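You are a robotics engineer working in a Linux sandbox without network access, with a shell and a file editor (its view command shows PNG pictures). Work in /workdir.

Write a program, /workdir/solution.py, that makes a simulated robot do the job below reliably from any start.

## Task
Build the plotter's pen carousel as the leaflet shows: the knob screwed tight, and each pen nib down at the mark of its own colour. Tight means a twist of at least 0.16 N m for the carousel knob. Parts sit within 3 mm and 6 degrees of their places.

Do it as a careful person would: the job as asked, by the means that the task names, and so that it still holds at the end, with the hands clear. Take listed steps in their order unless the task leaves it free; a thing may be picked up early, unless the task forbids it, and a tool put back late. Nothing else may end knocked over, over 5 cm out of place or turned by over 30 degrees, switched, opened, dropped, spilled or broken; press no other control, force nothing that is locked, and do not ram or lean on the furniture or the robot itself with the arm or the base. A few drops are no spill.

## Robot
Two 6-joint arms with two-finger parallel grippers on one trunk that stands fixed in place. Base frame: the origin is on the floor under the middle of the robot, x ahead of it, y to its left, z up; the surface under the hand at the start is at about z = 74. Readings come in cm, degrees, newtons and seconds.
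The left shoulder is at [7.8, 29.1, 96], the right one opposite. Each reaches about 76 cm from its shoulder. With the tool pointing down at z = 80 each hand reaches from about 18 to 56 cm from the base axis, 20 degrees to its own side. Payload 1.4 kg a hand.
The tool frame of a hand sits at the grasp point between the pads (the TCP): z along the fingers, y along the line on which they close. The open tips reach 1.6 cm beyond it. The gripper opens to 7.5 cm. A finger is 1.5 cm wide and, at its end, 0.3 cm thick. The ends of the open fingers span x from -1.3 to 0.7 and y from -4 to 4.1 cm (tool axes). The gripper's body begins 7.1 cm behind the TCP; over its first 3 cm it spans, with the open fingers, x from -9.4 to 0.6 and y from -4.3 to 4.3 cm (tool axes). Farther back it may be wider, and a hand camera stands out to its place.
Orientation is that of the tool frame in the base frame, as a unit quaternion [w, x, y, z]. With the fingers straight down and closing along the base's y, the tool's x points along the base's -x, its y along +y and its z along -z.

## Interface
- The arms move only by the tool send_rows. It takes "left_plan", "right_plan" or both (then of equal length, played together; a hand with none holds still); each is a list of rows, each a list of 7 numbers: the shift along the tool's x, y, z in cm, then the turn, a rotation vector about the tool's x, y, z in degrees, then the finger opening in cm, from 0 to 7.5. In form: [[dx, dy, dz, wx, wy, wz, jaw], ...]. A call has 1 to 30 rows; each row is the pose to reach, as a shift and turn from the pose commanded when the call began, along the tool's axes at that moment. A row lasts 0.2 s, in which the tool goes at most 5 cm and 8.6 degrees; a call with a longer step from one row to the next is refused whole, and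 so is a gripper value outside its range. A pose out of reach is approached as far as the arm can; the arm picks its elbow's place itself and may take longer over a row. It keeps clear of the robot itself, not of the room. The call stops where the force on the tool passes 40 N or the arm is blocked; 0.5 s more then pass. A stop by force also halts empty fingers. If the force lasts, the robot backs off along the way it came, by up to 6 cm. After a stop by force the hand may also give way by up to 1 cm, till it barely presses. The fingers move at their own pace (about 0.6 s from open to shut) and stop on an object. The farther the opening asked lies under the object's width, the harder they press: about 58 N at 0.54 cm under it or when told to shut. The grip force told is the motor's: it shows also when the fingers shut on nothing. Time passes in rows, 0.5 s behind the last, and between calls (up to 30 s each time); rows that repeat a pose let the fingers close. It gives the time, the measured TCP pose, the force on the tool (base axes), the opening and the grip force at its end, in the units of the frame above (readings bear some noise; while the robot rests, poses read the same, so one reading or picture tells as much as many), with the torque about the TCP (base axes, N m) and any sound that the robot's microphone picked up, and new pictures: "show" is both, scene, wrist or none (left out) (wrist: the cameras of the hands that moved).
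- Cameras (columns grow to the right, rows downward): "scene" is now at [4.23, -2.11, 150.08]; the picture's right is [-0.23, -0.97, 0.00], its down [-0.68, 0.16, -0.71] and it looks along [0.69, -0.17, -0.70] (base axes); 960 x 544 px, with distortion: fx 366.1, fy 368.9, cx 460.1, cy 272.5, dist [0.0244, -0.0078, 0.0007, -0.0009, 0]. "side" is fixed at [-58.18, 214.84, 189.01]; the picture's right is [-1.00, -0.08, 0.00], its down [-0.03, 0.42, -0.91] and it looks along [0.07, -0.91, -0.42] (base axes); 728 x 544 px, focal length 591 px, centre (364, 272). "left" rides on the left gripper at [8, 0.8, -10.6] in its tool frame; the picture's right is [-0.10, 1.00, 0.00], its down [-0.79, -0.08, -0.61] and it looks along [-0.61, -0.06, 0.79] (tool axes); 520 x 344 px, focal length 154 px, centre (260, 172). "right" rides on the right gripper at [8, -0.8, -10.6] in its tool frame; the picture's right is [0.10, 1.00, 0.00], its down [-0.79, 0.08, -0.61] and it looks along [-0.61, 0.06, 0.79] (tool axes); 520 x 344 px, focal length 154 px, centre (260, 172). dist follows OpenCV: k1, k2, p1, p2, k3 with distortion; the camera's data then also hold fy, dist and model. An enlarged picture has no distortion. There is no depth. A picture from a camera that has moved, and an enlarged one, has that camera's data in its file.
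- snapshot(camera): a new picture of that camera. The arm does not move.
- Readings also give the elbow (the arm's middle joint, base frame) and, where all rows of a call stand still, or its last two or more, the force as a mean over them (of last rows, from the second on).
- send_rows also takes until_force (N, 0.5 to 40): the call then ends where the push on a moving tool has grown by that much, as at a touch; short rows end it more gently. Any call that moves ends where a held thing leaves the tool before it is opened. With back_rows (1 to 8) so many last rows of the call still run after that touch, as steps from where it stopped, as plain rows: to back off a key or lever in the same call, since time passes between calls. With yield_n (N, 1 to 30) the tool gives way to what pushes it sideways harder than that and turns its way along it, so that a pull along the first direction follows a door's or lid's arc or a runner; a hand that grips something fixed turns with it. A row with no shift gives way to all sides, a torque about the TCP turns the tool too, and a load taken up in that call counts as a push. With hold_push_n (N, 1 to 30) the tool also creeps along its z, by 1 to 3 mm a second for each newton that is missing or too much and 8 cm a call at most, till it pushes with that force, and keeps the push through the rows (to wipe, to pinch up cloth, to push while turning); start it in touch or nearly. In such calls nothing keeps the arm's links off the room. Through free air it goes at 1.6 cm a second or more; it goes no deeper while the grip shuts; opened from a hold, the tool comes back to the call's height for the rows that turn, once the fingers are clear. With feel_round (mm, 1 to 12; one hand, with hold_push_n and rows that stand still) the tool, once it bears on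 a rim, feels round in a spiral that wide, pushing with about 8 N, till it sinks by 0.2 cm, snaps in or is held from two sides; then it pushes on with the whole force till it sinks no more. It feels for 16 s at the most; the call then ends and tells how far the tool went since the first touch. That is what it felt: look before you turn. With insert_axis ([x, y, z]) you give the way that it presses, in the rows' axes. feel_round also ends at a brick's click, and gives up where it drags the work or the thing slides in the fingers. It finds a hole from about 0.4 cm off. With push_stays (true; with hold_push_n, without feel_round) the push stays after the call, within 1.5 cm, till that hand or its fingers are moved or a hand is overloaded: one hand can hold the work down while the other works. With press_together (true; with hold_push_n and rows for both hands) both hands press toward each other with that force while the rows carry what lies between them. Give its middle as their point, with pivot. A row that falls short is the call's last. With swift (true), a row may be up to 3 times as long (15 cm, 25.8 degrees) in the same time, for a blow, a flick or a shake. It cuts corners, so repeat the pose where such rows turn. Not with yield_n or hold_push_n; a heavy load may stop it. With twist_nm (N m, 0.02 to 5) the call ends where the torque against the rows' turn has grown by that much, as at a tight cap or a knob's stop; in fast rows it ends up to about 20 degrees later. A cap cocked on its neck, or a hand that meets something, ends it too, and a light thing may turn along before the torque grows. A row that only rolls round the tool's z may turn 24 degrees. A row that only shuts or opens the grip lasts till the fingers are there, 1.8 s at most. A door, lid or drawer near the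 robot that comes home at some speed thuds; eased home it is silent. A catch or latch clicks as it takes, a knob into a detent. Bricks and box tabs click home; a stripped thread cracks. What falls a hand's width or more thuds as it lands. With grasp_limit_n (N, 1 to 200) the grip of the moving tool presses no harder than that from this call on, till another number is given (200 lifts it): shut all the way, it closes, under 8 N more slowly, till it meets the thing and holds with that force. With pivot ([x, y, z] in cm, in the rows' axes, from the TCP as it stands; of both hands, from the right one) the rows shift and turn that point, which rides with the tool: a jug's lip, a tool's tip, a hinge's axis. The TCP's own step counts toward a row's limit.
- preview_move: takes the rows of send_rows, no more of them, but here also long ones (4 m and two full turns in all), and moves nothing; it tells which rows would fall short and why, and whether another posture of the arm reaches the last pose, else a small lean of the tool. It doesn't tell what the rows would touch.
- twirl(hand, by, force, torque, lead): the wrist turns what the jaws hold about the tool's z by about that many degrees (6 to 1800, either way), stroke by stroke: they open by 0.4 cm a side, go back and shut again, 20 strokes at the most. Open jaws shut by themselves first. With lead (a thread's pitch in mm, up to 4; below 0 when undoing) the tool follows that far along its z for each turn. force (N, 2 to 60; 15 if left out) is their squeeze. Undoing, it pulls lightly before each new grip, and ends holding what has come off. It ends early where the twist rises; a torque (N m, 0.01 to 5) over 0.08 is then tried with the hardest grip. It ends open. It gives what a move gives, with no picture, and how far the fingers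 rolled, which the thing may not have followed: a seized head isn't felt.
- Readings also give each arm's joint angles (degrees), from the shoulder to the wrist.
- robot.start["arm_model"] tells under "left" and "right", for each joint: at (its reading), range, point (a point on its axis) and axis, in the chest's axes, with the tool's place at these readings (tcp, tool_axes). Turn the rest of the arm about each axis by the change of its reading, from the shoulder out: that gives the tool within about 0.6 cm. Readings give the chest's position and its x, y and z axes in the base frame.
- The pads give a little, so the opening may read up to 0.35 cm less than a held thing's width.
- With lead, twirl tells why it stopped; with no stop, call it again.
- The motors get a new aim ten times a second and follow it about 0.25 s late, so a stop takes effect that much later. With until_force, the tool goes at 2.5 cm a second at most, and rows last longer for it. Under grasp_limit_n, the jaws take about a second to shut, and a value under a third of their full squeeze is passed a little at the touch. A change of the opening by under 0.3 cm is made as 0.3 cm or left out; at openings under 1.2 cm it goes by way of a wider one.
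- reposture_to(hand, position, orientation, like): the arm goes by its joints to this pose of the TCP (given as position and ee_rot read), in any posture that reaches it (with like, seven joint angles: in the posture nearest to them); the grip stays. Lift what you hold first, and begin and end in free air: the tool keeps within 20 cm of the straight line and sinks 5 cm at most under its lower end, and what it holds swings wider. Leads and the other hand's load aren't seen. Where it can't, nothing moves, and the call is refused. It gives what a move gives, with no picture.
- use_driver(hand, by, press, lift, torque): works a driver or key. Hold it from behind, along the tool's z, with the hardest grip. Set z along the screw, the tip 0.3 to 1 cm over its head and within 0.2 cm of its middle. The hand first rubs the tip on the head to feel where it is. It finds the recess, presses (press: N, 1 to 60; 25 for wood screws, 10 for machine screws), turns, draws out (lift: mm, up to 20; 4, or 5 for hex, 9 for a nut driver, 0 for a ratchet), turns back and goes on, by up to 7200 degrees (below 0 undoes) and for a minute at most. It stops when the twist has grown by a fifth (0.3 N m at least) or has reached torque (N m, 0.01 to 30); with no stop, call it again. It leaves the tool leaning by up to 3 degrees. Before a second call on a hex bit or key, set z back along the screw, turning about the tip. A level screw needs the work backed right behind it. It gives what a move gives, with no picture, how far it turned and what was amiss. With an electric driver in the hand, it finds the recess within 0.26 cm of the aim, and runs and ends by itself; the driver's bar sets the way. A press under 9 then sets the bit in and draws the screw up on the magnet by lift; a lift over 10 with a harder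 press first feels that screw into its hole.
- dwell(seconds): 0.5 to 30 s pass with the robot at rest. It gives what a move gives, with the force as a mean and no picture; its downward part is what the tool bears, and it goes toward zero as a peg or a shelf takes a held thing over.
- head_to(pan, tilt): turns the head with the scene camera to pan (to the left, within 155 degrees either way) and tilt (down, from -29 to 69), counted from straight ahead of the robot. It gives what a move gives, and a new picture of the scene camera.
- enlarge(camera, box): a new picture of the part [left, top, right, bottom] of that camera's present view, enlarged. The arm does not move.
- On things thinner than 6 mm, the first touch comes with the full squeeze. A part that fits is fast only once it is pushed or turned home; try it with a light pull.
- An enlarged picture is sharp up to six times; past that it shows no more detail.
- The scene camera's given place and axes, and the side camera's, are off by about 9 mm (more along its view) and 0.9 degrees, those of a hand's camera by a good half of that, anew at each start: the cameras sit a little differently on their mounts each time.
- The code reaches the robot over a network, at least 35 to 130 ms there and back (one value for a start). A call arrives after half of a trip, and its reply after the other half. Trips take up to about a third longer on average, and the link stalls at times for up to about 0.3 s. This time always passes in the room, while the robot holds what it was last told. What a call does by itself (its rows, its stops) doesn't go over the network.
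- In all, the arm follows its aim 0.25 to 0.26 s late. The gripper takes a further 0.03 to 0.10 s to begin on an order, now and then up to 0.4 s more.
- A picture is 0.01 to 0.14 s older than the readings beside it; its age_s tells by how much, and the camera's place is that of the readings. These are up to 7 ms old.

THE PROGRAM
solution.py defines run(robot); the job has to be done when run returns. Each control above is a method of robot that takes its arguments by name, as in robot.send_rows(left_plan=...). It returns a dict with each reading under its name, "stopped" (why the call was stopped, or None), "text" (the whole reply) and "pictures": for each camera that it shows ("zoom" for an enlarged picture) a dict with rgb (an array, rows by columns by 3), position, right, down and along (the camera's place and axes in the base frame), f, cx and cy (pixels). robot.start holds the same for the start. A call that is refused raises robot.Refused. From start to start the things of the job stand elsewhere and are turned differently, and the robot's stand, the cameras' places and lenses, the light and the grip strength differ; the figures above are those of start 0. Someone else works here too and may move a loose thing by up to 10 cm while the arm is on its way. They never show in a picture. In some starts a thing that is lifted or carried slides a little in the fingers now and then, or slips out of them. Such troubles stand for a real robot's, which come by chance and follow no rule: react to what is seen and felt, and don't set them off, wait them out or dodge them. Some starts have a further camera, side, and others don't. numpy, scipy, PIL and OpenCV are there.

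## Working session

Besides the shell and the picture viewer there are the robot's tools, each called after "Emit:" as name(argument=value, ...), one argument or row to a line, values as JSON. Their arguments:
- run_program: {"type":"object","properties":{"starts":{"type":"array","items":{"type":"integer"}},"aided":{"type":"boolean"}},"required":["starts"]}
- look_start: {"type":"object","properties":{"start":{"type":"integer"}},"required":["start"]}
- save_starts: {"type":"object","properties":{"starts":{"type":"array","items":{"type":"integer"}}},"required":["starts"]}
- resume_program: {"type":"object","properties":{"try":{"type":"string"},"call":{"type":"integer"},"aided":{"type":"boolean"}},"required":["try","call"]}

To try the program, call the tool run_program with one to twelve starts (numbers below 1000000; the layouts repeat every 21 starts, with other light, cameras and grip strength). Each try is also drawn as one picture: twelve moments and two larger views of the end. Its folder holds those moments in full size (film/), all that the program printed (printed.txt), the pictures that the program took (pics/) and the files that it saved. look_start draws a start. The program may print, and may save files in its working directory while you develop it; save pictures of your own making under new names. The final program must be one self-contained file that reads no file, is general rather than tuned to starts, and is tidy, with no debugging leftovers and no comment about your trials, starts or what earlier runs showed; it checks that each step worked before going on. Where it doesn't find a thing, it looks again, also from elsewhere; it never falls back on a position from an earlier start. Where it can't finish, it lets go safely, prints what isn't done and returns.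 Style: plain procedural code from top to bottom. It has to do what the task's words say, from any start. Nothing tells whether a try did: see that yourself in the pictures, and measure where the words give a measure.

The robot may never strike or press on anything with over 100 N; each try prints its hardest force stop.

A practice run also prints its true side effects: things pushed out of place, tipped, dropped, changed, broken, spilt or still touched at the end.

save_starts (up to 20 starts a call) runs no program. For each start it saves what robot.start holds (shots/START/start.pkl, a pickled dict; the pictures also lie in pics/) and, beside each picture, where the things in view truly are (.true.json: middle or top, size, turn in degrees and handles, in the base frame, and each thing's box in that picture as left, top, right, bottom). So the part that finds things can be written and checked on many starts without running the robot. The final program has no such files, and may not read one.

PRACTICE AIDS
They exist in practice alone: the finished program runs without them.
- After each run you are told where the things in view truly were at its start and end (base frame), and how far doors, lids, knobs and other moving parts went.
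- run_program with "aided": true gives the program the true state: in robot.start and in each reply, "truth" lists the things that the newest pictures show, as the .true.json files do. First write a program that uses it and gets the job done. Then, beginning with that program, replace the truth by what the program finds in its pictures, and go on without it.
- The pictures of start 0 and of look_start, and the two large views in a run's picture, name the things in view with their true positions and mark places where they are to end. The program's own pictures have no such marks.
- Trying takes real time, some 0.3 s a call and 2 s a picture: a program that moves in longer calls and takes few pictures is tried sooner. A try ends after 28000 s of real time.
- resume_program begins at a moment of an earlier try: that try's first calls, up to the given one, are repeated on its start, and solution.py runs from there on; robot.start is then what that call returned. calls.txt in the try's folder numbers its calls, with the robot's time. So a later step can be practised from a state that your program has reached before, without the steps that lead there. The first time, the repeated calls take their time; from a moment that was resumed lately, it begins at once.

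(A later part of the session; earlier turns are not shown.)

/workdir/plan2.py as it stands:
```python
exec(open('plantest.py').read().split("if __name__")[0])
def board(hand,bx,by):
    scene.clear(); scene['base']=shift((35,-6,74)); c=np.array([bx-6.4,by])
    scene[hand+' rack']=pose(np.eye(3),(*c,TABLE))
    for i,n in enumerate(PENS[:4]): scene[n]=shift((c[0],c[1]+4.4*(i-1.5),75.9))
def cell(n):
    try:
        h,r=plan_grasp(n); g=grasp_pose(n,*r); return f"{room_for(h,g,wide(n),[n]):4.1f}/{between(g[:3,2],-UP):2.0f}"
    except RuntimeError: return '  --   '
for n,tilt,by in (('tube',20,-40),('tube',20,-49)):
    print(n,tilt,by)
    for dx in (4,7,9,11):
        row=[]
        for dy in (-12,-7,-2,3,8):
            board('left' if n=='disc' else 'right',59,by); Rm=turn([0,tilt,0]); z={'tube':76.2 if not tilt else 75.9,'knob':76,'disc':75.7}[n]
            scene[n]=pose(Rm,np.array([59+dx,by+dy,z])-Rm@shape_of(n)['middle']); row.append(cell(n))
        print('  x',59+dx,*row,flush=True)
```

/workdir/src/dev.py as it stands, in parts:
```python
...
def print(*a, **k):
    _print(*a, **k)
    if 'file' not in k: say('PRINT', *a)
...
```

```bash
cd /workdir && cat src/dev.py && cat ed.py && cat lg && cat st.py && cat ov.py && ls runs | tail -30
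```

```text
# ======================= development harness (not part of the final program)
import pickle, time, traceback
from PIL import Image
np.set_printoptions(precision=2, suppress=True, linewidth=200)
DEV = dict(n=0, pics=[], truth={}, calls=0)
TN = {'base': 'carousel base', 'disc': 'guide disc', 'tube': 'spacer tube', 'knob': 'carousel knob'}
def say(*a):
    __import__('builtins').print(*a, file=open('log.txt', 'a'))
_call = call
def call(control, **a):
    before = {h: read_pose(h) for h in HANDS}
    r = _call(control, **a); DEV['calls'] += 1
    for t in r.get('truth') or []: DEV['truth'][t['name']] = t
    if control not in ('enlarge', 'head_to', 'snapshot'):
        for h in HANDS:
            if h + '_plan' in a or a.get('hand') == h:
                rows = a.get(h + '_plan'); T = tool_pose(h); e = ''
                if rows:
                    g = before[h] @ pose(turn(rows[-1][3:6]), rows[-1][:3])
                    e = f"n{len(rows)} d{g[:3,3]-before[h][:3,3]} err{read_pose(h)[:3,3]-g[:3,3]} {gap(g,read_pose(h))[1]:.1f}"
                say(f"  #{DEV['calls']} {r['clock']:.0f}s {h[0]}", T[:3, 3].round(1), e, 'F', np.round(r[h + '_wrist_force']), 'Tz', r[h + '_wrist_torque'][2], 'jaw', r[h + '_opening'], round(r[h + '_gripper_force']),
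                    {k: v for k, v in a.items() if not k.endswith('_plan')} or '', r['stopped'] or '')
                if r['stopped'] or control != 'send_rows' or 'hold_push_n' in a or 'sound' in r['text'].lower() or 'hear' in r['text'].lower():
                    say('    TEXT', ' | '.join(l for l in r['text'].split('\n') if not l.startswith(('left_', 'right_', 'chest', 'head p', 'clock')))[:500])
    return r
_prepare = prepare
def prepare(shot, view):
    p = _prepare(shot, view); p['raw'] = {k: shot[k] for k in ('rgb', 'f', 'cx', 'cy')}; return p
_locate = locate
def locate(picture, sc, names, guesses, reach, slack):
    return record(picture, sc, names, *_locate(picture, sc, names, guesses, reach, slack), f"g{len(guesses)}")
_polish = polish
def polish(picture, sc, names, ch, score):
    ch2, score2 = _polish(picture, sc, names, ch, score)
    return record(picture, sc, names, ch2, score2, 'polished') if score2 > score else (ch, score)
def record(picture, sc, names, ch, score, tag):
    DEV['n'] += 1
    new = moved(sc, names, ch); n = names[0]; m = middle(n, new[n])
    t = DEV['truth'].get(TN.get(n, n + ' carousel pen'))
    say(f"  L{DEV['n']} {n} {score:.2f} {tag} at", m, 'moved', m - middle(n, sc[n]), turn_vector(ch[:3, :3]).round(1), f"tilt {between(new[n][:3,2],UP):.1f}",
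        f"true {t['centre']} y{t['yaw']} t{t['tilt']}" if t else '')
    im = picture['raw']['rgb'].copy()
    pts, px, nr = visible_edges(picture, new, names)
    if len(pts) > 3:
        off, w = nearest_edges(picture, px, nr, 1)
        for p, o, ww in zip(px, off, w): cv2.circle(im, (int((p[0]-.5)*16), int((p[1]-.5)*16)), 14, (0, 255, 0) if abs(o) < 1 and ww > .3 else (255, 0, 0), -1, cv2.LINE_AA, 4)
    Image.fromarray(im).save(f"L{DEV['n']:03d}_{n}.jpg", quality=80)
    if im.shape[1] < 600:
        DEV['pics'].append(dict(id=DEV['n'], png=cv2.imencode('.jpg', picture['raw']['rgb'], [1, 96])[1], shot={k: picture['raw'][k] for k in ('f', 'cx', 'cy')}, view=picture['view'], free=cv2.imencode('.png', picture['free'])[1], before=dict(sc), scene=new, names=names, score=score,
                                seated=list(seated), held=[a['held'] for a in arms.values()], tools={h: tool_pose(h) for h in HANDS}))
    return ch, score
def traced(name):
    f = globals()[name]
    def g(*a, **k):
        say(f"{name}", *[x for x in a if isinstance(x, (str, int, float))]); r = f(*a, **k)
        if name == 'plan_grasp':
            T = grasp_pose(a[0], *r[1]); say('   ->', r[0], r[1][1], 'pitch', round(between(T[:3, 2], -UP)), 'heading', round(bearing(T[:3, 1]) - 90), 'outward', round(outward(r[0], T[:3, 3])), 'lean', round(lean_of(inv(T) @ scene[a[0]])), 'room', round(room_for(r[0], T, wide(a[0]), [a[0]]), 1))
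        if name in ('view_carousel', 'line_up'): say('   -> sag', round(arms[a[0]]['sag'], 2), 'head', state['head error'][:2, 3], 'twist', turn_vector(arms[a[0]]['twist']))
        if name == 'take': H = arms[r]['hold']; say('   -> grip point', apply(H, (0, 0, shape_of(a[0])['grip'])), 'lean', round(lean_of(H), 1), 'side', round(np.degrees(H[1, 2]), 1))
        return r
    globals()[name] = g
for _n in 'survey calibrate_camera view_carousel plan_grasp take set_down insert line_up lower let_go stage tighten find_again do_step check_pens clear_away search'.split(): traced(_n)
_misfit = look_again
def look_again(hand, name):
    r = _misfit(hand, name); say('    misfit', name, np.array(r)); return r
_print = print
def print(*a, **k):
    _print(*a, **k)
    if 'file' not in k: say('PRINT', *a)
_run = run
def run(robot):
    t0 = time.time()
    try: _run(robot)
    except Exception as e:
        say(traceback.format_exc()); print('EXC', repr(e)[:200])
    say('clock', readings['clock'], 'real', round(time.time() - t0), 'cpu', round(time.process_time()))
    pickle.dump(DEV['pics'], open('fits.pkl', 'wb'))
def sub(path, old, new, n=1):
    s=open(path).read()
    assert s.count(old)>=1, (path, old)
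    assert n!=1 or s.count(old)==1, (path, 'many', old)
    open(path,'w').write(s.replace(old,new))
def span(path,a,b,new):
    s=open(path).read(); i=s.index(a); j=s.index(b,i) if b else len(s); open(path,'w').write(s[:i]+new+s[j:])
A,B,C,D='src/a_geometry.py','src/b_vision.py','src/c_robot.py','src/d_job.py'
#!/bin/bash
# lg run-glob start-pattern nlines [grep-filter]
f=$(ls -d /workdir/runs/$1*| head -1)/log.txt
sed -n "/$2/,\$p" $f | grep -E "${4:-.}" | head -${3:-60} | sed -E 's/ true \[[^]]*\]//; s/  */ /g; s/\[ /[/g; s/ \]/]/g; s/right joints allow[^|]*\| //; s/left joints allow[^|]*\| //' | cut -c1-${W:-190}
import re,sys,glob,collections,numpy as np
# summary of a run's logs
for d in sorted(glob.glob(f'runs/{sys.argv[1]}*')):
    L=open(d+'/log.txt').read().split('\n'); step=None; C=collections.OrderedDict(); low=[]
    for l in L:
        w=l.split()
        if not w: continue
        if w[0]=='do_step': step=w[1]; C[step]=collections.Counter(); ph=None
        if step is None: continue
        if w[0] in('take','stage','line_up','lower','find_again','tighten','let_go'): C[step][w[0]]+=1; ph=w[0]
        if w[0]=='misfit': C[step]['m_'+str(ph)]+=1
        m=re.match(r'  L(\d+) (\w+) ([\d.]+) g(\d+)',l)
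        if m and ph!='find_again' and float(m[3])<.48: low.append(f'{m[1]}{m[2][:3]}:{m[3][1:]}')
        m=re.search(r' F \[([^\]]*)\]',l)
        if m:
            f=np.linalg.norm([float(x) for x in m[1].split()]); C[step]['F']=max(C[step]['F'],round(f))
    print(d[5:],L[-2],'|',' '.join(f"{k[:3]}:{c['m_line_up']}/{c['m_lower']}F{c['F']}"+''.join(f"[{t[:4]}{c[t]}]" for t,n in(('take',1),('lower',1),('find_again',0)) if c[t]>n) for k,c in C.items()))
    if low: print('    low',' '.join(low[:25]))
# overlay the believed scene on hand-camera pictures: ov.py run ids...
from lib import *
F=fits(sys.argv[1]); out=[]
for i in map(int,sys.argv[2:]):
    f=F[i]; p=pic(f); im=raw(f).copy()
    for n,pl in f['scene'].items():
        if 'rack' in n:
            for s in SHAPES['rack']['solids']:
                e=np.vstack([line((s[0]+a*s[2],s[1]+b*s[3],s[5]),(s[0]+c*s[2],s[1]+d*s[3],s[5]),4) for a,b,c,d in((1,1,-1,1),(-1,1,-1,-1),(-1,-1,1,-1),(1,-1,1,1))])
                for u,v in project(p,apply(pl,e[:,:3])): cv2.circle(im,(int(np.clip(u,-9,999)),int(np.clip(v,-9,999))),1,(0,0,255),-1)
        else:
            for u,v in visible_edges(p,f['scene'],[n])[1]: cv2.circle(im,(int(u),int(v)),1,(0,255,0),-1)
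    cv2.putText(im,str(i),(5,15),0,.5,(255,255,0)); out.append(im)
while len(out)%3: out.append(0*out[0])
Image.fromarray(np.vstack([np.hstack(out[k:k+3]) for k in range(0,len(out),3)])).save('pics/a.png')
011_start4
011_start9
012_start1
012_start10
012_start11
012_start12
012_start13
012_start16
012_start2
012_start5
012_start6
012_start7
012_start8
012_start9
013_start10
014_start1
014_start10
014_start11
014_start13
014_start14
014_start15
014_start17
014_start18
014_start19
014_start20
014_start6
014_start7
015_start10
016_start10
017_start10
```

```bash
cd /workdir && W=220 ./lg 014_start19 'do_step disc' 110; cat runs/014_start19/printed.txt; ls runs/014_start19 | head -20
```

```text
do_step disc
insert disc
take disc
plan_grasp disc
 -> left True pitch 43 heading -70 outward -16 lean 43 room 2.5
 #80 105s r [34.8 -6.3 85.9] n3 d[0. 0. 4.5] err[0.08 0.06 -0.] 0.0 F [0. 0. -1.] Tz -0.03 jaw 4.75 0 
 #81 110s r [22. -53.9 100.] n23 d[-12.85 -47.7 14.1] err[0.02 0.07 -0.01] 0.2 F [-1. -1. 0.] Tz 0.01 jaw 4.75 0 
 #82 117s l [62.3 13.9 82.8] n28 d[40.37 -40.06 -17.02] err[0.04 -0.03 0.] 0.2 F [-3. 0. 0.] Tz 0.01 jaw 7.5 0 
 L43 disc 0.70 g7 at [62.04 13.02 75.82] moved [-0.45 -0.34 0.48] [-1.6 -1.2 0.5] tilt 2.0 y5.0 t0
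 #84 119s l [61.7 13.7 79.9] n2 d[-0.51 -0.29 -2.72] err[-0.15 0.13 -0.14] 0.1 F [2. -1. -0.] Tz -0.02 jaw 6.2 0 {'until_force': 20} 
 #85 120s l [61.8 13.5 80.2] n2 d[0.15 -0.13 0.14] err[0.02 -0.07 0.17] 0.4 F [-2. -0. -0.] Tz -0.01 jaw 6.2 0 {'until_force': 20} 
 #86 121s l [61.8 13.5 79.9] n2 d[-0.02 0.07 -0.17] err[-0.04 -0.07 -0.1] 0.3 F [3. 0. 0.] Tz 0.03 jaw 6.2 0 {'until_force': 20} 
 L44 disc 0.13 g1 at [62.55 13.02 75.93] moved [0.51 0.01 0.11] [-0.7 0.1 -0.3] tilt 2.5 y6.0 t0
 L45 disc 0.07 g91 at [61.72 12.27 75.97] moved [-0.32 -0.75 0.15] [24.3 0.3 -0.] tilt 23.0 y6.0 t0
PRINT disc: the disc is not where it was; looking again
find_again disc
 #89 123s l [61.8 13.6 79.8] n3 d[0. 0. 0.] err[0. 0.06 -0.1] 0.2 F [1. 0. -0.] Tz 0.01 jaw 7.5 0 
 #90 125s l [61.9 13.5 82.7] n4 d[-0. 0. 3.] err[0.1 -0.06 -0.1] 0.1 F [2. 0. 0.] Tz -0.03 jaw 7.5 0 
 #91 126s r [22. -53.9 100.] n3 d[0. 0. 0.] err[0.01 0. 0.] 0.0 F [1. 0. 0.] Tz -0.01 jaw 6.04 0 
survey
 #92 132s l [21.9 54. 100.2] n28 d[-39.87 40.46 17.29] err[-0.13 -0.03 0.21] 0.2 F [-0. -1. -1.] Tz 0.03 jaw 7.5 0 
search scene
 L46 base 0.82 g6 at [34.61 -6.78 77.73] moved [-0.73 -1.83 -0.4] [0.2 -0.3 42.6] tilt 0.4 y-47.0 t0
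view_carousel left
 #96 141s l [32.2 -3.6 89.] n28 d[10.31 -57.61 -11.21] err[0.03 0.04 0.] 0.2 F [-1. 1. -0.] Tz 0.0 jaw 7.5 0 
 L47 base 0.76 g7 at [34.85 -6.67 77.67] moved [0.21 0.11 -0.] [-0.1 0.1 0.] tilt 0.1 y-47.0 t0
 -> sag 0.19 head [-1.47 -0.1] twist [-2.21 0.24 3.2]
view_carousel right
 #98 148s l [22. 54. 99.7] n28 d[-10.21 57.59 11.04] err[0.02 -0.04 -0.29] 0.0 F [1. -0. -1.] Tz -0.01 jaw 7.5 0 
 #99 152s r [31.7 -9.2 89.1] n20 d[9.73 44.77 -11.01] err[-0.04 0.01 0.07] 0.5 F [-1. 0. -0.] Tz 0.03 jaw 7.45 0 
 L48 base 0.81 g7 at [34.94 -6.04 77.58] moved [0.08 0.61 -0.04] [-0.1 0.1 -0.1] tilt 0.2 y-47.0 t0
 -> sag 0.28 head [-1.47 -0.1] twist [0.25 1.1 -4.38]
 L49 disc 0.51 g5 at [35.02 -5.97 76.82] moved [0.06 0.05 -2.28] [0.1 -0. 0.] tilt 0.1 y6.0 t0
 L50 disc 0.54 polished at [35.02 -5.97 76.82] moved [0.06 0.05 -2.28] [0.1 -0.1 0.] tilt 0.1 y6.0 t0
insert disc
take disc
plan_grasp disc
 -> right True pitch 20 heading 40 outward 40 lean 20 room 1.1
 #102 158s r [34.8 -6.3 84.4] n4 d[3.07 3. -4.68] err[0.04 -0.13 -0.04] 0.5 F [-0. -2. -0.] Tz 0.01 jaw 7.45 0 
 L51 disc 0.28 g7 at [34.36 -6.49 77.59] moved [-0.66 -0.52 0.77] [-1.7 2. 0.3] tilt 2.5 y6.0 t0
 L52 disc 0.42 polished at [34.9 -6.03 76.75] moved [-0.12 -0.06 -0.07] [-0.4 0.3 0.1] tilt 0.4 y6.0 t0
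 L53 disc 0.30 g91 at [34.92 -6.09 76.51] moved [-0.1 -0.12 -0.31] [2.5 -0.3 -0.] tilt 2.6 y6.0 t0
 L54 disc 0.42 polished at [34.85 -6.15 76.72] moved [-0.17 -0.18 -0.09] [1.8 1.4 -0.2] tilt 2.3 y6.0 t0
plan_grasp disc
 -> left True pitch 20 heading -45 outward -51 lean 20 room 1.0
 #105 169s r [22.2 -53.9 100.] n23 d[-12.82 -47.71 15.62] err[0.21 0.14 0.02] 0.3 F [-0. 0. 0.] Tz -0.05 jaw 7.45 0 
 #106 176s l [34.6 -5.8 84.6] n30 d[12.68 -59.78 -15.41] err[-0.08 -0.02 0.25] 0.3 F [0. 0. 0.] Tz 0.01 jaw 7.5 0 
 L55 disc 0.46 g7 at [34.87 -6.62 76.82] moved [-0.04 -0.59 0.07] [0.6 0. 0.1] tilt 0.4 y6.0 t0
 #108 179s l [34.7 -6.5 81.1] n3 d[0.04 -0.58 -3.38] err[0.01 -0.13 -0.07] 0.4 F [-1. 0. 1.] Tz 0.01 jaw 6.2 0 {'until_force': 20} 
 L56 disc 0.42 g1 at [34.88 -6.69 76.83] moved [0.01 -0.07 0.01] [-0.1 -0.1 -0.] tilt 0.2 y6.0 t0
 L57 disc 0.44 g91 at [34.89 -6.7 76.81] moved [0.02 -0.08 -0.01] [-0.1 -0.1 -0.] tilt 0.3 y6.0 t0
 #111 182s l [34.7 -6.4 81.] n2 d[0. 0.05 -0.13] err[0.02 0.1 -0.06] 0.1 F [-1. 1. 0.] Tz 0.02 jaw 6.2 0 
 #112 184s l [34.7 -6.4 78.6] n2 d[-0.02 -0.1 -2.54] err[0.01 0.11 0.18] 0.2 F [-1. 0. 1.] Tz 0.0 jaw 6.2 0 {'until_force': 20} 
 #113 185s l [34.6 -6.4 78.3] n2 d[-0.01 -0.11 -0.18] err[-0.04 0.07 -0.09] 0.2 F [-0. 2. 0.] Tz 0.03 jaw 6.2 0 {'until_force': 20} 
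 #114 187s l [34.6 -6.4 78.3] n3 d[0. 0. 0.] err[0. -0.04 0.] 0.1 F [-2. 1. 0.] Tz 0.01 jaw 3.45 27 {'grasp_limit_n': 30} 
 #115 188s l [34.7 -6.5 80.1] n3 d[0. -0. 2.] err[0.03 -0.02 -0.24] 0.1 F [1. 0. -1.] Tz -0.03 jaw 3.45 27 
 L58 disc 0.18 g3 at [35.01 -6.9 77.24] moved [0.1 -0.18 -1.34] [-1.6 -0.6 0.2] tilt 1.4 y6.0 t0
 L59 disc 0.44 g91 at [34.92 -6.71 76.91] moved [0.01 0.01 -1.66] [-0.6 -0.1 -0.] tilt 0.4 y6.0 t0
 -> grip point [0.49 0.01 2.4] lean 19.9 side 0.5
 #118 192s l [34.7 -6.5 87.5] n4 d[0. -0. 7.5] err[-0. -0.02 -0.07] 0.0 F [-0. -0. -1.] Tz -0.02 jaw 3.45 27 
 #119 193s l [34.7 -5.8 87.1] n3 d[0.03 0.7 -0.74] err[0.03 -0.06 0.31] 0.5 F [-0. -0. 0.] Tz 0.0 jaw 3.45 26 
 L60 base 0.84 g5 at [35.01 -6.49 77.71] moved [0.05 -0.48 0.08] [-0.2 0.2 0.1] tilt 0.3 y-47.0 t0
 L61 disc 0.08 g3 at [34.8 -5.02 83.65] moved [-0.2 1.07 -0.18] [0.7 0.4 -0.3] tilt 0.6 y6.0 t0
 L62 disc 0.12 g91 at [33.9 -7.06 80.47] moved [-1.09 -0.97 -3.36] [19.6 -1.3 1.] tilt 19.5 y6.0 t0
PRINT disc: the disc is not where it was; looking again
find_again disc
 #123 197s l [34.7 -5.9 89.8] n4 d[0. -0. 3.] err[-0.03 -0.08 -0.22] 0.0 F [1. 0. -0.] Tz 0.03 jaw 3.45 26 
 #124 198s r [22.2 -53.9 100.1] n3 d[0. 0. 0.] err[0. 0. 0.] 0.0 F [1. -0. 0.] Tz -0.01 jaw 7.45 0 
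survey
 #125 205s l [22. 54. 100.2] n30 d[-12.7 59.94 10.21] err[0.03 0. 0.23] 0.3 F [-1. 1. 0.] Tz 0.03 jaw 3.45 26 
search scene
 L63 base 0.83 g6 at [34.83 -6.65 77.73] moved [-0.65 -1.79 -0.39] [0.2 -0.3 42.6] tilt 0.4 y-47.0 t0
view_carousel right
 #129 212s r [31.8 -9.3 89.] n20 d[9.57 44.71 -11.08] err[0.01 -0.09 0.02] 0.3 F [-1. -0. -0.] Tz -0.02 jaw 7.45 0 
 L64 base 0.83 g7 at [34.97 -6.04 77.64] moved [0.11 0.61 -0.02] [0.1 -0.1 0.1] tilt 0.1 y-47.0 t0
 -> sag 0.29 head [-1.37 0.5] twist [0.29 1.18 -4.32]
insert disc
 #131 217s r [22. -53.8 100.] n20 d[-9.77 -44.74 10.99] err[0.01 0.2 0.02] 0.4 F [0. -1. -1.] Tz 0.0 jaw 7.45 0 
 #132 224s l [34.8 -5.9 86.9] n30 d[12.67 -59.83 -13.47] err[0.11 -0.09 0.17] 0.2 F [0. 2. 1.] Tz -0.04 jaw 3.45 26 
 L65 base 0.84 g5 at [34.93 -6.58 77.62] moved [-0.03 -0.53 -0.] [0.1 -0.1 -0.2] tilt 0.1 y-47.0 t0
 L66 disc 0.10 g3 at [35.66 -6.65 83.57] moved [0.59 -0.5 -0.2] [1.6 2.7 -3.2] tilt 3.2 y6.0 t0
 L67 disc 0.13 g91 at [34.14 -7.53 79.57] moved [-0.94 -1.39 -4.2] [22.5 -0.1 0.] tilt 22.5 y6.0 t0
PRINT disc: the disc is not where it was; looking again
find_again disc
 #136 227s l [34.7 -5.8 89.7] n4 d[-0. -0. 3.] err[-0.08 0.07 -0.26] 0.1 F [1. 1. -1.] Tz -0.02 jaw 3.45 26 
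 #137 228s r [22. -53.8 100.] n3 d[0. 0. 0.] err[0. 0. 0.] 0.0 F [1. -0. 1.] Tz 0.01 jaw 7.45 0 
survey
 #138 235s l [22.2 54.1 99.9] n30 d[-12.73 59.86 10.31] err[0.18 0.1 -0.06] 0.4 F [-0. -0. -1.] Tz -0.01 jaw 3.45 27 
search scene
 L68 base 0.83 g6 at [34.93 -6.05 77.73] moved [-0.66 -1.85 -0.4] [0.2 -0.3 42.6] tilt 0.4 y-47.0 t0
view_carousel right
 #142 242s r [32. -8.6 89.1] n20 d[9.87 45.18 -11.01] err[0.14 -0.04 0.15] 0.3 F [1. -0. 0.] Tz -0.01 jaw 7.45 0 
 L69 base 0.82 g7 at [34.93 -6.04 77.61] moved [-0.03 0.01 -0.06] [-0. 0.1 -0.1] tilt 0.1 y-47.0 t0
 -> sag 0.28 head [-1.38 0.52] twist [0.29 1.07 -4.44]
insert disc
 #144 247s r [22. -54.1 100.] n20 d[-10.02 -45.35 10.84] err[0.05 -0.07 -0.01] 0.4 F [1. -0. 1.] Tz -0.01 jaw 7.45 0 
 #145 254s l [34.6 -5.8 87.] n30 d[12.51 -59.91 -13.19] err[-0.06 0.05 0.24] 0.3 F [-1. 2. -1.] Tz 0.01 jaw 3.45 26 
 L70 base 0.84 g5 at [34.91 -6.58 77.62] moved [-0.04 -0.54 -0.] [-0.1 -0. 0.] tilt 0.1 y-47.0 t0
 L71 disc 0.10 g3 at [35.45 -6.45 83.65] moved [0.56 -0.47 -0.2] [0.8 1.1 -1.9] tilt 1.6 y6.0 t0
 L72 disc 0.12 g91 at [33.8 -7.05 80.56] moved [-1.08 -1.07 -3.29] [21. -1. 2.6] tilt 20.9 y6.0 t0
PRINT disc: the disc is not where it was; looking again
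find_again disc
 #149 257s l [34.7 -5.8 89.8] n4 d[0. 0. 3.] err[0.05 -0.03 -0.26] 0.2 F [1. -2. -0.] Tz 0.0 jaw 3.45 26 
 #150 258s r [22. -54.1 100.] n3 d[0. 0. 0.] err[0. 0. 0.] 0.0 F [0. 0. -0.] Tz 0.0 jaw 7.45 0 
survey
 #151 265s l [22. 54. 100.1] n30 d[-12.68 59.78 10.24] err[-0.04 -0.04 0.12] 0.1 F [-0. -1. -1.] Tz 0.0 jaw 3.45 26 
search scene
 L73 base 0.83 g6 at [34.92 -6.03 77.73] moved [-0.67 -1.85 -0.39] [0.2 -0.3 42.6] tilt 0.3 y-47.0 t0
view_carousel right
 #155 272s r [31.8 -8.6 89.3] n20 d[9.83 45.48 -10.97] err[-0.09 -0.07 0.26] 0.4 F [0. 0. -0.] Tz 0.01 jaw 7.45 0 
disc: the disc is not where it was; looking again
disc: the disc is not where it was; looking again
disc: the disc is not where it was; looking again
disc: the disc is not where it was; looking again
disc: the disc is not where it was; looking again
disc: the disc is not where it was; looking again
Stopped: the disc could not be set in place.
Not done: disc, knob, red pen, black pen, yellow pen, orange pen, blue pen, green pen, pink pen, purple pen
The left hand could not be cleared away: the disc is not where it was
L001_base.jpg
L002_disc.jpg
L003_red.jpg
L004_black.jpg
L005_black.jpg
L006_yellow.jpg
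L007_orange.jpg
L008_blue.jpg
L009_green.jpg
L010_pink.jpg
L011_purple.jpg
L012_knob.jpg
L013_knob.jpg
L014_knob.jpg
L015_knob.jpg
L016_tube.jpg
L017_fingers.jpg
L018_base.jpg
L019_fingers.jpg
L020_base.jpg
```

```bash
cd /workdir && W=200 ./lg 014_start13 'do_step tube' 70; ls runs/014_start13/pics | head -80 | tr '\n' ' '; cat start0/pics/000_left.json; cat lib.py
```

```text
do_step tube
insert tube
take tube
plan_grasp tube
 -> right True pitch 54 heading 2 outward -20 lean 60 room 1.9
 #73 121s r [35.7 -5.4 84.7] n2 d[0. -0. 0.33] err[0.03 0.02 0.] 0.0 F [-0. -1. -0.] Tz 0.01 jaw 3.27 0 
 #74 126s r [67.2 -52.8 83.4] n26 d[31.45 -47.43 -1.5] err[0.01 0.05 0.2] 0.3 F [-4. 3. 1.] Tz -0.02 jaw 7.5 0 
 L33 tube 0.62 g7 at [68.68 -52.87 75.49] moved [0.85 -0.31 -0.72] [0.2 -0.1 -0.] tilt 15.9 y73.0 t16
plan_grasp tube
 -> right False pitch 49 heading 4 outward -20 lean 56 room 2.4
 #76 129s r [67.9 -53. 82.5] n4 d[0.87 -0.26 -0.86] err[-0.13 0.04 -0.1] 0.6 F [0. 0. 0.] Tz -0.01 jaw 7.5 0 
 L34 tube 0.63 g7 at [68.75 -52.6 75.63] moved [0.07 0.27 0.13] [-0.1 0.1 0.] tilt 15.9 y73.0 t16
 #78 131s r [68.1 -52.8 79.6] n2 d[0.2 0.23 -2.96] err[-0.01 -0.08 0.08] 0.4 F [0. -1. 1.] Tz -0.03 jaw 6.19 0 {'until_force': 20} 
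 L35 tube 0.61 g1 at [68.75 -52.59 75.57] moved [-0. 0.01 -0.05] [-0.1 0.1 0.] tilt 15.9 y73.0 t16
 #80 133s r [68.2 -52.8 79.4] n2 d[0.01 0.08 -0.34] err[0.01 -0.07 0.14] 0.2 F [0. -0. 1.] Tz -0.01 jaw 6.19 0 
 #81 134s r [68.1 -52.7 79.] n2 d[-0.01 0.07 -0.14] err[0. 0.03 -0.25] 0.1 F [4. -3. -1.] Tz 0.03 jaw 6.19 0 
 #82 135s r [68.2 -52.8 79.1] n2 d[-0. -0.03 0.25] err[0.02 -0.02 -0.13] 0.1 F [-1. 1. -0.] Tz -0.01 jaw 6.19 0 
 #83 136s r [68.3 -52.7 76.6] n2 d[-0.02 0.02 -2.47] err[0.12 0.02 -0.05] 0.3 F [-4. 2. 0.] Tz -0.02 jaw 6.19 0 {'until_force': 20} 
 #84 139s r [68.4 -52.7 76.8] n3 d[0. 0. 0.] err[0.16 0. 0.2] 0.6 F [2. -1. 2.] Tz 0.01 jaw 3.38 28 {'grasp_limit_n': 30} 
 #85 140s r [68.3 -52.7 78.4] n3 d[0. -0. 2.] err[-0.1 0.07 -0.38] 0.8 F [1. 0. -0.] Tz -0.01 jaw 3.38 28 
 L36 tube 0.21 g3 at [68.78 -51.62 77.74] moved [0.15 0.9 0.55] [-3. 0.2 0.5] tilt 14.3 y75.0 t11
 L37 tube 0.38 g91 at [69.06 -51.94 77.52] moved [0.43 0.58 0.33] [-11.8 2.1 0.8] tilt 11.3 y75.0 t11
 L38 tube 0.47 polished at [69. -51.93 77.42] moved [0.37 0.59 0.23] [-14.2 5.7 1.8] tilt 14.8 y75.0 t11
 -> grip point [-0.18 0.69 0.98] lean 63.6 side -0.1
stage right
set_down right
 #88 146s r [67.2 -52.4 87.6] n5 d[-0.94 0.34 9.] err[-0.18 -0.02 0.18] 0.2 F [2. -1. 0.] Tz -0.01 jaw 3.38 29 
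 #89 150s r [52.5 -34. 87.6] n20 d[-31.82 26.55 -8.85] err[17.14 -8.24 8.82] 2.6 F [0. -0. -1.] Tz -0.05 jaw 0.0 38 stopped in row 9 (right hand): the held thing left the tool; the commanded pose is n
 TEXT stopped in row 9 (right hand): the held thing left the tool; the commanded pose is now the measured one
PRINT tube: the right hand did not get there: stopped in row 9 (right hand): the held thing left the tool; the commanded pose is now the measured one; looking again
find_again tube
 #90 151s l [22.2 54. 99.8] n3 d[0. 0. 0.] err[0. 0. 0.] 0.0 F [0. -1. 0.] Tz 0.01 jaw 7.5 0 
 #91 152s r [52.5 -34. 87.6] n3 d[0. 0. 0.] err[0. 0.01 0.01] 0.0 F [0. -1. -0.] Tz 0.0 jaw 1.3 0 
 #92 154s r [52.5 -34. 90.5] n4 d[0. 0. 3.] err[-0.03 0.05 -0.05] 0.0 F [-0. -1. -1.] Tz -0.02 jaw 1.3 0 
survey
 #93 155s r [52.6 -34. 92.] n2 d[0. 0. 1.5] err[0.06 -0. -0.04] 0.2 F [-0. 0. -1.] Tz -0.02 jaw 1.3 0 
 #94 159s r [22. -54. 100.2] n17 d[-30.55 -20.02 8.03] err[0.04 -0.02 0.21] 0.2 F [-0. 0. -1.] Tz 0.01 jaw 1.3 0 
search scene
 L39 base 0.84 g6 at [36.08 -6.51 77.01] moved [-0.48 -1.84 -1.11] [-0.1 0.2 42.2] tilt 0.2 y-48.0 t0
view_carousel left
 #98 167s l [33.3 -3.3 89.1] n28 d[11.12 -57.37 -10.78] err[0.06 0.11 0.09] 0.2 F [0. -1. 0.] Tz -0.03 jaw 7.5 0 
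 L40 base 0.73 g7 at [34.75 -6. 77.67] moved [-1.05 0.49 0.03] [-0. 0.2 0.1] tilt 0.2 y-48.0 t0
 -> sag 0.22 head [0.57 -0.82] twist [-0.99 -0.43 4.03]
view_carousel right
 #100 174s l [22. 54. 100.] n28 d[-11.33 57.27 10.96] err[-0.01 0.03 -0.05] 0.4 F [-0. -1. -1.] Tz 0.01 jaw 7.5 0 
 #101 179s r [31.7 -8.6 88.8] n20 d[9.78 45.43 -11.21] err[0.02 -0.06 -0.17] 0.3 F [-1. -0. -0.] Tz -0.01 jaw 7.5 0 
 L41 base 0.78 g7 at [35.23 -5.95 77.49] moved [0.45 0.04 -0.13] [0.1 -0.1 -0.3] tilt 0.1 y-48.0 t0
 -> sag -0.13 head [0.57 -0.82] twist [-0.49 -0.98 -0.74]
 L42 tube 0.20 g5 at [37.07 -5.09 76.6] moved [1.86 0.87 -0.2] [-0.9 -0.1 -0.] tilt 0.9 y102.0 t90
 L43 tube 0.23 polished at [37.21 -4.97 76.42] moved [2.01 0.98 -0.38] [0.2 -0. 3.5] tilt 0.2 y102.0 t90
survey
 #104 185s r [22.1 -54.1 99.8] n20 d[-9.73 -45.38 11.03] err[0.06 -0.11 -0.25] 0.2 F [0. 0. 1.] Tz 0.02 jaw 7.5 0 
search scene
 L44 tube 0.28 g41 at [41.96 35.91 77.36] moved [1.12 0.71 1.46] [49.2 67.9 0.1] tilt 83.9 y102.0 t90
 L45 tube 0.21 g41 at [61.42 35.37 77.04] moved [1.49 0.35 1.14] [47.7 -26. 0.7] tilt 54.3 y102.0 t90
 L46 tube 0.21 g41 at [31.13 -10.12 76.64] moved [-0.49 2.13 0.74] [-72.3 49.4 2.5] tilt 87.6 y102.0 t90
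 L47 tube 0.31 g41 at [57.86 -52.85 75.6] moved [2.28 1.03 -0.3] [-0.4 0.1 0.] tilt 0.4 y102.0 t90
 L48 tube 0.24 g41 at [20.4 -37.79 75.48] moved [-0.67 -0.87 -0.42] [-88.9 -0.4 0.4] tilt 88.9 y102.0 t90
 L49 tube 0.10 g41 at [55.13 36.44 77.39] moved [0.67 1.29 1.49] [-28.5 47.6 0.5] tilt 55.5 y102.0 t90
 L50 tube 0.13 g41 at [20.17 21.07 75.74] moved [-1.32 0.42 -0.16] [89.6 0. 0.] tilt 89.6 y102.0 t90
 L51 tube 0.28 g41 at [20.34 -15.56 75.49] moved [-0.6 0.57 -0.41] [-91.3 0.1 -0.1] tilt 91.3 y102.0 t90
 L52 tube 0.50 polished at [20.34 -15.75 75.47] moved [-0.6 0.38 -0.43] [-100.8 2.7 0.2] tilt 100.8 y102.0 t90
insert tube
take tube
plan_grasp tube
 -> left True pitch 6 heading -89 outward -73 lean 83 room 8.8
 #115 201s l [27.5 -11.5 85.2] n30 d[5.88 -65.06 -15.13] err[-0.39 -0.51 0.34] 0.5 F [-2. 4. -1.] Tz -0.02 jaw 7.5 0 
 #116 202s l [21.3 -15.6 83.9] n8 d[-7.8 -5.06 -1.38] err[1.64 0.97 0.12] 2.4 F [0. -2. 0.] Tz -0.01 jaw 7.5 0 
 L53 tube 0.28 g7 at [21.19 -16.87 74.36] moved [1.09 -1.26 -2.06] [-2.8 0.2 1.] tilt 75.7 y102.0 t90
 L54 tube 0.41 polished at [21.21 -16.77 74.45] moved [1.1 -1.16 -1.98] [-11.7 0.5 0.2] tilt 66.7 y102.0 t90
000_left.json 000_left.png 000_right.json 000_right.png 000_scene.json 000_scene.png 000_side.json 000_side.png 004_scene.json 004_scene.png 005_zoom.json 005_zoom.png 006_zoom.json 006_zoom.png 007_zoom.json 007_zoom.png 008_zoom.json 008_zoom.png 009_zoom.json 009_zoom.png 010_zoom.json 010_zoom.png 012_zoom.json 012_zoom.png 013_zoom.json 013_zoom.png 014_zoom.json 014_zoom.png 017_zoom.json 017_zoom.png 019_zoom.json 019_zoom.png 025_zoom.json 025_zoom.png 027_zoom.json 027_zoom.png 030_zoom.json 030_zoom.png 032_zoom.json 032_zoom.png 043_zoom.json 043_zoom.png 052_scene.json 052_scene.png 053_zoom.json 053_zoom.png 054_zoom.json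 054_zoom.png 058_zoom.json 058_zoom.png 064_zoom.json 064_zoom.png 066_zoom.json 066_zoom.png 069_zoom.json 069_zoom.png 077_zoom.json 077_zoom.png 081_zoom.json 081_zoom.png 089_zoom.json 089_zoom.png 093_zoom.json 093_zoom.png 095_zoom.json 095_zoom.png 097_zoom.json 097_zoom.png 105_zoom.json 105_zoom.png 106_zoom.json 106_zoom.png 117_scene.json 117_scene.png 118_zoom.json 118_zoom.png 119_zoom.json 119_zoom.png 121_zoom.json 121_zoom.png {"position": [21.36, 16.77, 112.93], "right": [0.0999, 0.995, -0.0059], "down": [0.7861, -0.0753, 0.6134], "along": [0.6099, -0.0659, -0.7898], "f": 153.7, "cx": 260.0, "cy": 172.0, "age_s": 0.129}import pickle,time,sys,glob
exec(open('/workdir/src/a_geometry.py').read()+open('/workdir/src/b_vision.py').read())
from PIL import Image
np.set_printoptions(precision=2,suppress=True,linewidth=200)
def fits(run):
    return {f['id']:f for f in pickle.load(open(glob.glob(f'/workdir/runs/{run}*')[0]+'/fits.pkl','rb'))}
def raw(f): return cv2.imdecode(f['png'],1)
def pic(f):
    p=prepare(dict(f['shot'],rgb=raw(f)),f['view']); p['free']=cv2.imdecode(f['free'],0); return p
def crop(f,n,r=130,k=3):
    p=pic(f); u,v=project(p,middle(n,f['scene'][n])).astype(int); im=np.pad(raw(f),((r,r),(r,r),(0,0)))
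    return cv2.resize(im[v:v+2*r,u:u+2*r],None,fx=k,fy=k,interpolation=cv2.INTER_CUBIC)
```

View /workdir/runs/014_start13/pics/118_zoom.png

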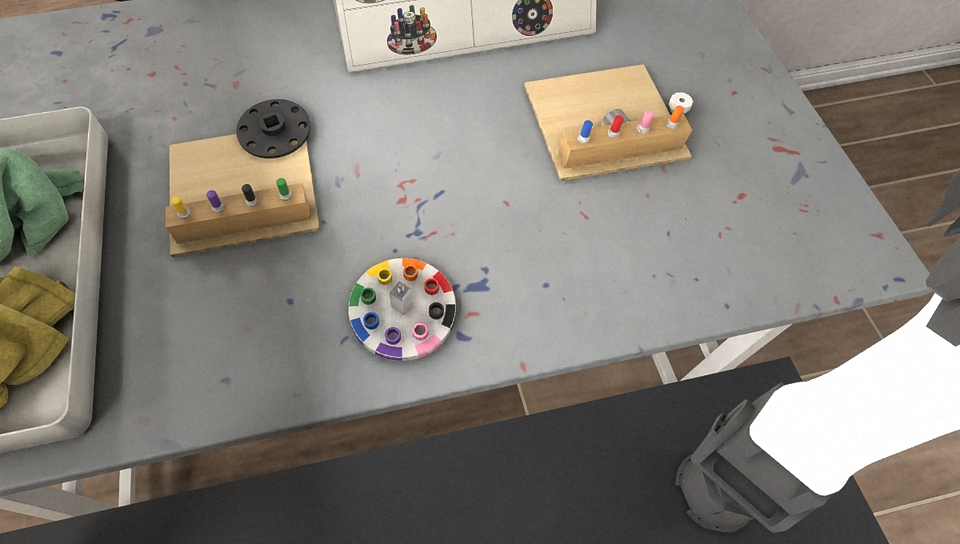

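```bash
cd /workdir && python3 - <<'E'
import glob,re
for d in sorted(glob.glob('runs/01[0-4]*')):
    try: L=open(d+'/log.txt').read().split('\n')
    except: continue
    step=None
    for i,l in enumerate(L):
        if l.startswith('do_step'): step=l.split()[1]
        if l.startswith('  #') and ('left the tool' in l or 'slid' in l):
            nxt=[x for x in L[i:] if re.match(r'  L\d+ '+step+r' 0\.[4-9]',x)][:2]
            print(d[5:],step,l[:75],'|',[re.sub(r'moved.*tilt','tilt',x)[2:110] for x in nxt][-1:])
E
cat runs/014_start13/*.txt | head -0; ls runs/014_start13 | grep -v '^L'
```

```text
012_start1 base   #37 58s r [53.6 -7.  82.5] n13 d[-18.74   0.78  -1.07] err[18.84 -0.81  1 | ['L34 base 0.81 g7 at [53.07 -7.41 77.67] tilt 0.2 true [51.9, -7.9, 77.6] y-102.0 t0']
012_start1 base   #64 103s r [43.3 -6.6 82.2] n13 d[-17.18   1.45  -0.48] err[ 8.51 -0.37   | ['L40 base 0.81 g7 at [49.31 -8.07 77.68] tilt 0.1 true [48.2, -8.5, 77.6] y-94.0 t0']
012_start1 orange   #452 880s r [ 41.2 -15.1  91.3] n14 d[-10.26  34.02  -1.16] err[ 1.94 -6. | ['L211 orange 0.63 g31 at [ 37.05 -11.77  78.63] tilt 2.6 true [42.3, -17.2, 74.9] y33.0 t94']
012_start2 base   #32 52s r [40.  -6.1 82.2] n11 d[-15.51   1.06  -0.4 ] err[5.21 0.06 1.11 | ['L24 base 0.80 g7 at [47.02 -7.24 77.7 ] tilt 0.1 true [48.2, -9.3, 77.6] y-84.0 t0']
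012_start2 blue   #353 618s r [ 46.6 -30.3  86.6] n6 d[-0.01  0.05  4.6 ] err[ 0.03  0.08 - | ['L185 blue 0.63 g5 at [ 47.16 -31.03  78.87] tilt 0.6 true [48.0, -32.7, 79.2] y-79.0 t0']
014_start13 base   #36 60s r [ 56.4 -16.   82.4] n2 d[-0.   0.   1.5] err[0.88 0.32 1.02] 2. | ['L26 base 0.72 g7 at [ 55.2  -16.6   77.59] tilt 0.1 true [55.3, -16.4, 77.6] y-95.0 t0']
014_start13 tube   #89 150s r [ 52.5 -34.   87.6] n20 d[-31.82  26.55  -8.85] err[17.14 -8.2 | ['L54 tube 0.41 polished at [ 21.21 -16.77  74.45] tilt 66.7 true [56.2, -42.3, 76.5] y102.0 t90']
014_start18 base   #35 58s r [46.5 -3.5 82. ] n12 d[-20.46  -2.47   0.14] err[11.86  2.8   0 | ['L24 base 0.82 g7 at [53.52 -4.44 77.57] tilt 0.1 true [53.4, -4.5, 77.6] y-93.0 t0']
014_start18 base   #64 111s r [37.2 -5.3 82. ] n11 d[-17.56  -1.6   -0.05] err[2.29 0.78 0.6 | ['L30 base 0.84 g7 at [43.95 -5.36 77.71] tilt 0.1 true [43.8, -5.3, 77.6] y-72.0 t0']
calls.txt
film
film.png
fits.pkl
log.txt
pics
printed.txt
solution.py
```

```bash
cd /workdir && cp -r src old/src_v3 && cat t_head.py && ls shots | tr '\n' ' ' && cat plan3.py | head -50
```

```text
import pickle,time,sys
exec(open('src/a_geometry.py').read()+open('src/b_vision.py').read())
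from PIL import Image
np.set_printoptions(precision=2,suppress=True,linewidth=200)
def view(c): return pose(Rotation.from_matrix(np.stack([c['right'],c['down'],c['along']],1)).as_matrix(),c['position'])
AREA=np.array([(24,-70,76),(72,-70,76),(72,38,76),(24,38,76)],float)
TN={'base':'carousel base','disc':'guide disc','tube':'spacer tube','knob':'carousel knob'}
for s in (1,3,7,11,13,16):
    LOG,PP=pickle.load(open(f'runs/007_start{s}/log.pkl','rb'))
    T={t['name']:t for l in LOG for t in l[1].get('truth',[]) or []}
    over=prepare(PP['over'],view(PP['over'])); close=[prepare(c,view(c)) for k,c in PP.items() if k[:2]=='h_']
    scene={}; print('start',s)
    for name in ('base','disc')+PENS+('knob','tube'):
        t=T[TN.get(name,name+' carousel pen')]; t0=time.time(); out=[]
        for px in candidates(over,scene,name,AREA):
            p=at_level(over,px,81.2 if name in PENS else 76)
            if name in PENS: p=p-[0,0,2]
            c=min(close,key=lambda c:np.abs(project(c,p)/c['size']-.5).max())
            if np.abs(project(c,p)/c['size']-.5).max()>.45: out.append('out'); continue
            pl,sc=recognise(c,scene,name,p); out.append(round(float(sc),2))
            if sc>.38: scene[name]=pl; break
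        if name in scene and (name not in PENS or s==1 or out[0]=='out' or out[0]<.5): print('  ',name,out,middle(name,pl)-t['centre'],'tilt',round(between(pl[:3,2],UP)),t['tilt'],'yaw',round((bearing(pl[:3,0])-t['yaw']+180)%360-180),round(time.time()-t0,1))
        elif name not in scene: print('  ',name,out,'MISSING')
0 1 10 11 12 13 14 15 16 17 18 19 2 3 4 5 6 7 8 9 exec(open('plan2.py').read().split("for n,tilt,by")[0])
for tilt,z in ((0,76.2),(20,75.9)):
    n='tube'; board('right',59,-40); Rm=turn([0,tilt,0]); scene[n]=pose(Rm,np.array([68,-42,z])-Rm@shape_of(n)['middle'])
    print('     ',*[f'{a:4d}' for a in range(-66,67,6)])
    for pitch in range(30,62,3):
        row=[]
        for a in range(-66,67,6):
            g=grasp_pose(n,pointing(outward('right',scene[n][:3,3])+a,pitch))
            row.append(f"{room_for('right',g,wide(n),[n]):4.1f}" if can_lift('right',g,4.6) else '   .')
        print(f'{pitch:5d}',*row)
```

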